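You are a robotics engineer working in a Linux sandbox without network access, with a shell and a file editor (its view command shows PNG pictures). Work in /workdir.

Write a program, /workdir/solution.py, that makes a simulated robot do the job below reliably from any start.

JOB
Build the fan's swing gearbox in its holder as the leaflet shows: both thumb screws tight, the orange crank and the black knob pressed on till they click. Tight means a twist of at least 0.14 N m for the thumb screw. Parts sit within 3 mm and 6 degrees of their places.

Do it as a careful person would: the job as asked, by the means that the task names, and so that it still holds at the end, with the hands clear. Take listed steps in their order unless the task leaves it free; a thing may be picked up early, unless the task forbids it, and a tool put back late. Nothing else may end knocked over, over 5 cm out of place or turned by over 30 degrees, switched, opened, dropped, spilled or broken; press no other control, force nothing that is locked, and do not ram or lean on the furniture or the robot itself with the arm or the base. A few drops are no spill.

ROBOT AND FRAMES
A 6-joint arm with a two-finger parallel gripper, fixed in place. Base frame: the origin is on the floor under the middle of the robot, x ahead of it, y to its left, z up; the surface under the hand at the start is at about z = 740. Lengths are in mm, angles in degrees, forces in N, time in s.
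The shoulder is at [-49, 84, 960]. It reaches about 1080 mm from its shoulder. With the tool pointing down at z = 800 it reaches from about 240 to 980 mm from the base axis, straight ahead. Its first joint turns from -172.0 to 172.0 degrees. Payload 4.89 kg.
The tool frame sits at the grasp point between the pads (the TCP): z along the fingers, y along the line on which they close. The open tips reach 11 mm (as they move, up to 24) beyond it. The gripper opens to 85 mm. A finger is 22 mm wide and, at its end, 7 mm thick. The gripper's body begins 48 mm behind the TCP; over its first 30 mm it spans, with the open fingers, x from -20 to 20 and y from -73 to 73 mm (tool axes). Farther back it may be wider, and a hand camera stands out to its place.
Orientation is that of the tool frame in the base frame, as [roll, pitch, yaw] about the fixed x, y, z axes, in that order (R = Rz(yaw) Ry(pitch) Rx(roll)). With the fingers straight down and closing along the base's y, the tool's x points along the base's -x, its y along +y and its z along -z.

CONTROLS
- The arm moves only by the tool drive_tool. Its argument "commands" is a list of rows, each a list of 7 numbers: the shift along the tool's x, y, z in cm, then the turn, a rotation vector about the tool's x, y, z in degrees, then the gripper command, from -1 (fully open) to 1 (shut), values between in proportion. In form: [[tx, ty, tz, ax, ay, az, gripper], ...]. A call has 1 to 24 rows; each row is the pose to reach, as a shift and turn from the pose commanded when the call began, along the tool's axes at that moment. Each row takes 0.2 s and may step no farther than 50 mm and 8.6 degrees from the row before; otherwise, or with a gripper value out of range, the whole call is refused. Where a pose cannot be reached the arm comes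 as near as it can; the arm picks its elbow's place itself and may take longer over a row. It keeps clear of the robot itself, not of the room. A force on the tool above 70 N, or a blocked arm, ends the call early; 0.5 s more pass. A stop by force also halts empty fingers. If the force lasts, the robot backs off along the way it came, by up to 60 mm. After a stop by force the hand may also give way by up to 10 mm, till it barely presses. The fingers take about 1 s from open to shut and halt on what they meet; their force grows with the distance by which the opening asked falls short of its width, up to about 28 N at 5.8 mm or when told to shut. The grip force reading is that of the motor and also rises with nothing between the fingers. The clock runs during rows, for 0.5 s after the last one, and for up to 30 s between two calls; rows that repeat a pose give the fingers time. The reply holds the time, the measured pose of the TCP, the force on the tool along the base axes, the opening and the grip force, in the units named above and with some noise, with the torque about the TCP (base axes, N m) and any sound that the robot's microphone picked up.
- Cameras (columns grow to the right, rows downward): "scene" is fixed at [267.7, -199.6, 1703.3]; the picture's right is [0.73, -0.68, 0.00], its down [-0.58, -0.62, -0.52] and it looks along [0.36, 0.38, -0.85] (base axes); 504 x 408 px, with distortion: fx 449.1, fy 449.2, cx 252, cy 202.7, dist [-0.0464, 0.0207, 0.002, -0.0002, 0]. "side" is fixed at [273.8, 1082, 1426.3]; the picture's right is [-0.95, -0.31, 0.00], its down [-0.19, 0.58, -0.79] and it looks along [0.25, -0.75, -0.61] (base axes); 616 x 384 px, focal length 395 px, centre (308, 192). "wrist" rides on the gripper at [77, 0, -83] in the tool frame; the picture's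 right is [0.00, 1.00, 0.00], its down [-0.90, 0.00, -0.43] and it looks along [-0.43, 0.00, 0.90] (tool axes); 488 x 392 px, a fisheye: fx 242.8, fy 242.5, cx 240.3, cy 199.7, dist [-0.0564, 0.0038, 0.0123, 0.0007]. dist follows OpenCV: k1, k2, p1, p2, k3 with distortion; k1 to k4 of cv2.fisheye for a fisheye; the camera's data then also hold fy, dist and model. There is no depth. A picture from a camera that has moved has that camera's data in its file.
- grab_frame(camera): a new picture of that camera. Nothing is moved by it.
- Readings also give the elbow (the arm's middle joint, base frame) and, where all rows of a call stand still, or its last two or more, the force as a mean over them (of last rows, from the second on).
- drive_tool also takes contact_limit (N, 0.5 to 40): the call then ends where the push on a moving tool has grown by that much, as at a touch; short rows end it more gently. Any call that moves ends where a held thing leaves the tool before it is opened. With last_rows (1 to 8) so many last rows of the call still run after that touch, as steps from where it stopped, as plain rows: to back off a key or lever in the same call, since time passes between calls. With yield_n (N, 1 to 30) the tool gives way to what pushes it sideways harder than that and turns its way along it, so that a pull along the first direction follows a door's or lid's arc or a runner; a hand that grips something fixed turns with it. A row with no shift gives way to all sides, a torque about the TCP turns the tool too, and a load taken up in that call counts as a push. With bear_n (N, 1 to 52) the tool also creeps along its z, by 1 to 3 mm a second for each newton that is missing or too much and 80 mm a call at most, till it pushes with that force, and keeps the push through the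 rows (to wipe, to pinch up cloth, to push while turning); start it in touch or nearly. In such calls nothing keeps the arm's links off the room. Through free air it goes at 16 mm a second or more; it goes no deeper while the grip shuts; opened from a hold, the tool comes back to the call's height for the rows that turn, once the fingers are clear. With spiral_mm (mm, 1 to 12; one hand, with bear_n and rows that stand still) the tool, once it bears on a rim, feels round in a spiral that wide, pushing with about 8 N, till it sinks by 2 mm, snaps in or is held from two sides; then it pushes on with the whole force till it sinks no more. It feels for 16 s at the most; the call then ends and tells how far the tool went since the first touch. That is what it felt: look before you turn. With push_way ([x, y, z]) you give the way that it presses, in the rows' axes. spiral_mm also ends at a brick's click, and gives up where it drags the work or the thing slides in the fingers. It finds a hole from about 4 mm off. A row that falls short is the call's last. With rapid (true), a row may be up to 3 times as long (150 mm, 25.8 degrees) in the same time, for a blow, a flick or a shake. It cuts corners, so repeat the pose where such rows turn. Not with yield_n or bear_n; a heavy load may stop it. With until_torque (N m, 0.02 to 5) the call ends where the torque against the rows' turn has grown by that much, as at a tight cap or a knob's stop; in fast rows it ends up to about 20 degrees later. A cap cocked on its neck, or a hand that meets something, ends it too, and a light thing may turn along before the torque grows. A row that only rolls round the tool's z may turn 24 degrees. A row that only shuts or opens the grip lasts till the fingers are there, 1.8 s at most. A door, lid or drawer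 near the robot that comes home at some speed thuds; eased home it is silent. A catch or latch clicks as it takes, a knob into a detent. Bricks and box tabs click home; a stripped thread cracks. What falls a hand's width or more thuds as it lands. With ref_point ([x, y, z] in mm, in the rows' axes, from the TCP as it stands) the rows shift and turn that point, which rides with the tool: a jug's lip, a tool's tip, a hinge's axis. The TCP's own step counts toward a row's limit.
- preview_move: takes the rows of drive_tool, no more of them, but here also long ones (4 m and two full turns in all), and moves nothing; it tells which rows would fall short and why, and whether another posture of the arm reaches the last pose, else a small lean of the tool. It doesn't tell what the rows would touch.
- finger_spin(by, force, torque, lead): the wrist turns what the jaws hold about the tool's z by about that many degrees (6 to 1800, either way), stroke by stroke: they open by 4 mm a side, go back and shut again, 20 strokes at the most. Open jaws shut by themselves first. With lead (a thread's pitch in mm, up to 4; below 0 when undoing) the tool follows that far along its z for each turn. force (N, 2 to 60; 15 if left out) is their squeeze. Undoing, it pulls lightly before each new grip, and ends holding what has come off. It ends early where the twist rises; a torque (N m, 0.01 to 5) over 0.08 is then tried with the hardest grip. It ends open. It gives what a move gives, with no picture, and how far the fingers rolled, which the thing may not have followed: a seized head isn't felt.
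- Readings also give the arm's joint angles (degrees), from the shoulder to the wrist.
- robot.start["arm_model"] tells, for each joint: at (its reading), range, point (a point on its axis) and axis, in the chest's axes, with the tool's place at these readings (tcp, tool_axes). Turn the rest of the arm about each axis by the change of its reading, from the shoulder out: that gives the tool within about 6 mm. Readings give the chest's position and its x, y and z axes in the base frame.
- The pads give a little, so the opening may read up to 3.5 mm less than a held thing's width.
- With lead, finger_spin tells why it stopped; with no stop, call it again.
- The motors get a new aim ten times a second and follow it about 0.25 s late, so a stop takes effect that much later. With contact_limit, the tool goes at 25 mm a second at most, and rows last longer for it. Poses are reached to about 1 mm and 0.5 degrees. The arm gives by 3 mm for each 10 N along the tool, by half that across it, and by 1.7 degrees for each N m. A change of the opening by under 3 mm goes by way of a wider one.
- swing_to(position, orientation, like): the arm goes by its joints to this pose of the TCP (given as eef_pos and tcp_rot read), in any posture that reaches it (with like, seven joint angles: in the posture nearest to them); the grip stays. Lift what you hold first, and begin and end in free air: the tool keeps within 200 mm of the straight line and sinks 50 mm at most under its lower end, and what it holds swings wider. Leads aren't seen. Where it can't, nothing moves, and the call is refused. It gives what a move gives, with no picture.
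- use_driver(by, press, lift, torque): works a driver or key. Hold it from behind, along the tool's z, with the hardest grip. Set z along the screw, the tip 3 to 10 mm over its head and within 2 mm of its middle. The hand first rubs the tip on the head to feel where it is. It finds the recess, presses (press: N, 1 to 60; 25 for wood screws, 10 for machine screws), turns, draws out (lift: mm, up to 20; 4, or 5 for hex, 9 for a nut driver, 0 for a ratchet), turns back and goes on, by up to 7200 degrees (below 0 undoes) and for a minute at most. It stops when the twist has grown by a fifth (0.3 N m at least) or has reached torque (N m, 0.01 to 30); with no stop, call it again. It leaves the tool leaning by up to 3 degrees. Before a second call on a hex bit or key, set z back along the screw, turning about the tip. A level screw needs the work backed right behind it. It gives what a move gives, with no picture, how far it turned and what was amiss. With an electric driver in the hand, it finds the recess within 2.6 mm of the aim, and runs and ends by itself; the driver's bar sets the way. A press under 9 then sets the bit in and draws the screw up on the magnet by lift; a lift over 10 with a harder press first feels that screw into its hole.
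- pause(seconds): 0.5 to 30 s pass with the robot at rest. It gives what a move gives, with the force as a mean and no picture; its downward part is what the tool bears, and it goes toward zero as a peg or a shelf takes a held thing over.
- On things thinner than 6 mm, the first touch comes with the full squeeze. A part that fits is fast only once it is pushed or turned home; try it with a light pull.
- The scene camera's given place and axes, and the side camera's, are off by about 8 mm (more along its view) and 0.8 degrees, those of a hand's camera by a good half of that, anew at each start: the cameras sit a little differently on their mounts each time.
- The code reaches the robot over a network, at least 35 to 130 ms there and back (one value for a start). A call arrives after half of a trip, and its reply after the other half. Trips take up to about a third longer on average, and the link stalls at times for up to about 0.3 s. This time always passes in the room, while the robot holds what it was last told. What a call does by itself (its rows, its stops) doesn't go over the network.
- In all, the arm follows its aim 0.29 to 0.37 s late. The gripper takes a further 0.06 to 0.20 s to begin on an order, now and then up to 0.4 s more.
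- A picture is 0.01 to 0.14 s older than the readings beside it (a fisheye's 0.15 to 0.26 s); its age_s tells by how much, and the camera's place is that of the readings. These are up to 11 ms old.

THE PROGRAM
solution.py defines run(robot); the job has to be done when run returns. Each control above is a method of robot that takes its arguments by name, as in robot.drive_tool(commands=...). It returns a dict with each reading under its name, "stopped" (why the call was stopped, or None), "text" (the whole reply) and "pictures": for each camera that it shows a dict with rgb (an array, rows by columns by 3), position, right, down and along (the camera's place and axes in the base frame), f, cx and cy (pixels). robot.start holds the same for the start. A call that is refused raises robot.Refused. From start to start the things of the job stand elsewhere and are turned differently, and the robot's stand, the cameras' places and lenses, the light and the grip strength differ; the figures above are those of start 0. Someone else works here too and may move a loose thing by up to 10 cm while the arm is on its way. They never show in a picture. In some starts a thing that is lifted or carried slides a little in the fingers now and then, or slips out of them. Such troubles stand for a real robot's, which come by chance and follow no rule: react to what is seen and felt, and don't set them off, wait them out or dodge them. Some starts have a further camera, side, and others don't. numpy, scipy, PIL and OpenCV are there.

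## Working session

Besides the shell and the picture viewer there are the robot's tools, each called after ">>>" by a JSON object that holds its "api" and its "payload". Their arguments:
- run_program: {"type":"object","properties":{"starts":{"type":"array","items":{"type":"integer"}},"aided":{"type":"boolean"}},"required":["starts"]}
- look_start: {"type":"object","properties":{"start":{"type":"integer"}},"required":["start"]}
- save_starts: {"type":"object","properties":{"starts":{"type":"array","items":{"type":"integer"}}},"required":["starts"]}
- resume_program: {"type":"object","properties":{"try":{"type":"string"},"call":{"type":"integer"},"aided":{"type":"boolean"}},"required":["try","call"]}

Start 0 reads:
time_s: 0.0
eef_pos: [294.7, 522.2, 980.3]
tcp_rot: [180.0, 0.0, -179.9]
ft_force: [0.1, -0.2, 0.8]
ft_torque: [0.01, -0.06, 0.03]
finger_gap: 85.2
grip_force: 0.0
joint angles: [52.2, 12.9, 0.0, 99.9, 112.8, 90.0, 52.2]
elbow: [113.8, 81.9, 1376.8]
chest position: [-0.1, -0.1, 960.1]
chest axes: [[1.0, 0.0004, 0.0], [-0.0004, 1.0, 0.0], [0.0, 0.0, 1.0]]
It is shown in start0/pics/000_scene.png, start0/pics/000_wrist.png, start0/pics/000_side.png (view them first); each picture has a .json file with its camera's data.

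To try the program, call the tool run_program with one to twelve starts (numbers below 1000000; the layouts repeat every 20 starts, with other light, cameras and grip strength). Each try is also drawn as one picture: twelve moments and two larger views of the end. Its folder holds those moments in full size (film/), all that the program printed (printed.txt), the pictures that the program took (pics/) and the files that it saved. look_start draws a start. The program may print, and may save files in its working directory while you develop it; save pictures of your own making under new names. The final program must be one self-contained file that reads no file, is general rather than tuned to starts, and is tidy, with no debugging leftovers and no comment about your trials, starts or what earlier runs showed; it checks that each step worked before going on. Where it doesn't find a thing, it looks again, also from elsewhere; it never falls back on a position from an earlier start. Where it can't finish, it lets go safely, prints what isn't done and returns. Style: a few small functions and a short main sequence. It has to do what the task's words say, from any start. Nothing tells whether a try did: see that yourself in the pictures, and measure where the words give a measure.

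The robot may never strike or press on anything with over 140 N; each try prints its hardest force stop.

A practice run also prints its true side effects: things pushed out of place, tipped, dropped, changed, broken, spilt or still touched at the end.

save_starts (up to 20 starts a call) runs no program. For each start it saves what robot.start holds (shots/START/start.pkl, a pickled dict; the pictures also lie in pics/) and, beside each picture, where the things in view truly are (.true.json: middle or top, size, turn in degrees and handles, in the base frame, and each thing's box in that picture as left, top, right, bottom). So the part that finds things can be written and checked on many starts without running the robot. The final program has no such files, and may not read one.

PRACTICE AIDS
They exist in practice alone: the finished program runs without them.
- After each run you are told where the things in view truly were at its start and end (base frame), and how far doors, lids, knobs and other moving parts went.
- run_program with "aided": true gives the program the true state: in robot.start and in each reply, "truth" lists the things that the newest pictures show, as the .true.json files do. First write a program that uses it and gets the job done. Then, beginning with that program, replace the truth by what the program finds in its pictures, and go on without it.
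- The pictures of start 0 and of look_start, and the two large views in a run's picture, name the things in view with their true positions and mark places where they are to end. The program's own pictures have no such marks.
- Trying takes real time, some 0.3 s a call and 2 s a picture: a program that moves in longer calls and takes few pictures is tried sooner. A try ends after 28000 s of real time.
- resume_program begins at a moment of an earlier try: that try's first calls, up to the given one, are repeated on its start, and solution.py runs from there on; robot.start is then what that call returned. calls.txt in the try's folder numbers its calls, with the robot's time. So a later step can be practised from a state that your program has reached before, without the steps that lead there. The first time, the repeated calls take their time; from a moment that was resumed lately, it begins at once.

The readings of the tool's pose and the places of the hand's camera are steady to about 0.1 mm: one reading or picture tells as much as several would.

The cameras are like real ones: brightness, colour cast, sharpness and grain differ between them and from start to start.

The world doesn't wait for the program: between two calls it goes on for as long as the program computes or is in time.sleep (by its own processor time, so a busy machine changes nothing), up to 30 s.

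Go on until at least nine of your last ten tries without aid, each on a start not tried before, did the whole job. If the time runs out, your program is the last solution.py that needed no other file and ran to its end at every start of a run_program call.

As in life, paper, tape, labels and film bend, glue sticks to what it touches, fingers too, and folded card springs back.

```bash
cd /workdir; ls -laR . | head -50; cat start0/pics/*.json; nproc; free -g; python3 -c "import cv2, scipy, numpy; print(cv2.__version__, scipy.__version__, numpy.__version__)"
```

```text
.:
total 16
drwxr-xr-x  4 agent agent 4096 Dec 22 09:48 .
drwxr-xr-x 22 root  root  4096 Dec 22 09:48 ..
drwxr-xr-x  2 agent agent 4096 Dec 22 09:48 pics
drwxr-xr-x  3 agent agent 4096 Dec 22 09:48 start0

./pics:
total 8
drwxr-xr-x 2 agent agent 4096 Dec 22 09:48 .
drwxr-xr-x 4 agent agent 4096 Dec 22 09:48 ..

./start0:
total 12
drwxr-xr-x 3 agent agent 4096 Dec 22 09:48 .
drwxr-xr-x 4 agent agent 4096 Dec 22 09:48 ..
drwxr-xr-x 2 agent agent 4096 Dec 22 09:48 pics

./start0/pics:
total 860
drwxr-xr-x 2 agent agent   4096 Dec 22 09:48 .
drwxr-xr-x 3 agent agent   4096 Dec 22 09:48 ..
-rw-r--r-- 1 agent agent    272 Jan  1  1970 000_scene.json
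-rw-r--r-- 1 agent agent 281169 Jan  1  1970 000_scene.png
-rw-r--r-- 1 agent agent    194 Jan  1  1970 000_side.json
-rw-r--r-- 1 agent agent 335903 Jan  1  1970 000_side.png
-rw-r--r-- 1 agent agent    268 Jan  1  1970 000_wrist.json
-rw-r--r-- 1 agent agent 234995 Jan  1  1970 000_wrist.png
{"position": [267.7, -199.6, 1703.3], "right": [0.73, -0.6834, 0.0], "down": [-0.5833, -0.6231, -0.5211], "along": [0.3561, 0.3804, -0.8535], "f": 449.1, "cx": 252.0, "cy": 202.7, "fy": 449.2, "dist": [-0.0464, 0.0207, 0.002, -0.0002, 0], "model": "radial", "age_s": 0.12}{"position": [273.8, 1082.0, 1426.3], "right": [-0.9492, -0.3147, 0.0], "down": [-0.192, 0.579, -0.7924], "along": [0.2493, -0.7521, -0.61], "f": 394.8, "cx": 308.0, "cy": 192.0, "age_s": 0.106}{"position": [218.4, 522.8, 1063.9], "right": [-0.0012, 1.0, 0.0005], "down": [0.9023, 0.0009, 0.4312], "along": [0.4312, 0.001, -0.9023], "f": 242.8, "cx": 240.3, "cy": 199.7, "fy": 242.5, "dist": [-0.0564, 0.0038, 0.0123, 0.0007], "model": "fisheye", "age_s": 0.224}2
               total        used        free      shared  buff/cache   available
Mem:               3           0           3           0           0           3
Swap:              0           0           0
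4.12.0 1.16.1 2.3.5
```

View /workdir/start0/pics/000_scene.png

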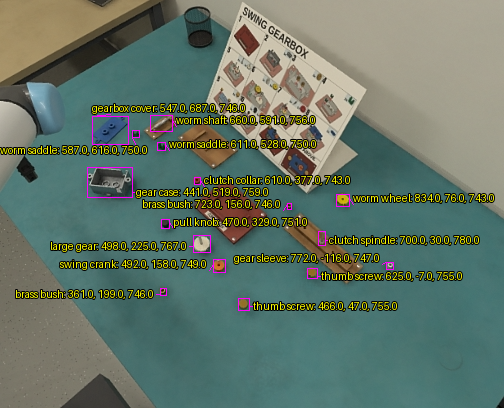

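View /workdir/start0/pics/000_wrist.png

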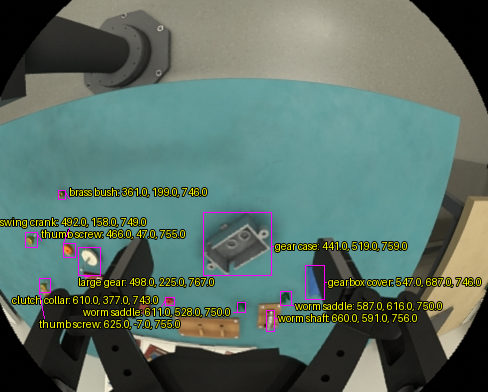

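View /workdir/start0/pics/000_side.png

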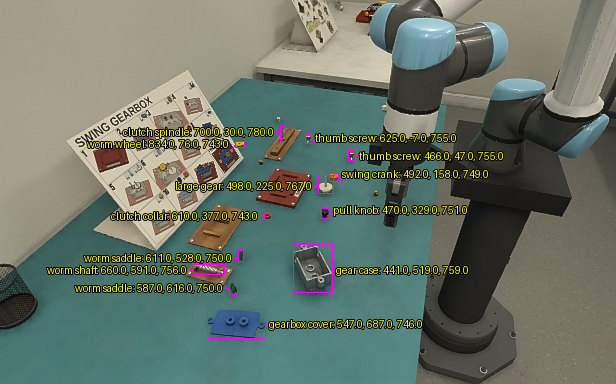

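>>> {"api": "save_starts", "payload": {"starts": [0,1,2,3,4,5,6,7,8,9,10,11,12,13,14,15,16,17,18,19]}}

```text
shots/0: start.pkl, pics/000_scene.true.json, pics/000_wrist.true.json, pics/000_side.true.json
shots/1: start.pkl, pics/000_scene.true.json, pics/000_wrist.true.json, pics/000_side.true.json
shots/2: start.pkl, pics/000_scene.true.json, pics/000_wrist.true.json, pics/000_side.true.json
shots/3: start.pkl, pics/000_scene.true.json, pics/000_wrist.true.json, pics/000_side.true.json
shots/4: start.pkl, pics/000_scene.true.json, pics/000_wrist.true.json, pics/000_side.true.json
shots/5: start.pkl, pics/000_scene.true.json, pics/000_wrist.true.json, pics/000_side.true.json
shots/6: start.pkl, pics/000_scene.true.json, pics/000_wrist.true.json, pics/000_side.true.json
shots/7: start.pkl, pics/000_scene.true.json, pics/000_wrist.true.json, pics/000_side.true.json
shots/8: start.pkl, pics/000_scene.true.json, pics/000_wrist.true.json, pics/000_side.true.json
shots/9: start.pkl, pics/000_scene.true.json, pics/000_wrist.true.json, pics/000_side.true.json
shots/10: start.pkl, pics/000_scene.true.json, pics/000_wrist.true.json, pics/000_side.true.json
shots/11: start.pkl, pics/000_scene.true.json, pics/000_wrist.true.json, pics/000_side.true.json
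shots/12: start.pkl, pics/000_scene.true.json, pics/000_wrist.true.json, pics/000_side.true.json
shots/13: start.pkl, pics/000_scene.true.json, pics/000_wrist.true.json, pics/000_side.true.json
shots/14: start.pkl, pics/000_scene.true.json, pics/000_wrist.true.json, pics/000_side.true.json
shots/15: start.pkl, pics/000_scene.true.json, pics/000_wrist.true.json, pics/000_side.true.json
shots/16: start.pkl, pics/000_scene.true.json, pics/000_wrist.true.json, pics/000_side.true.json
shots/17: start.pkl, pics/000_scene.true.json, pics/000_wrist.true.json, pics/000_side.true.json
shots/18: start.pkl, pics/000_scene.true.json, pics/000_wrist.true.json, pics/000_side.true.json
shots/19: start.pkl, pics/000_scene.true.json, pics/000_wrist.true.json, pics/000_side.true.json
```

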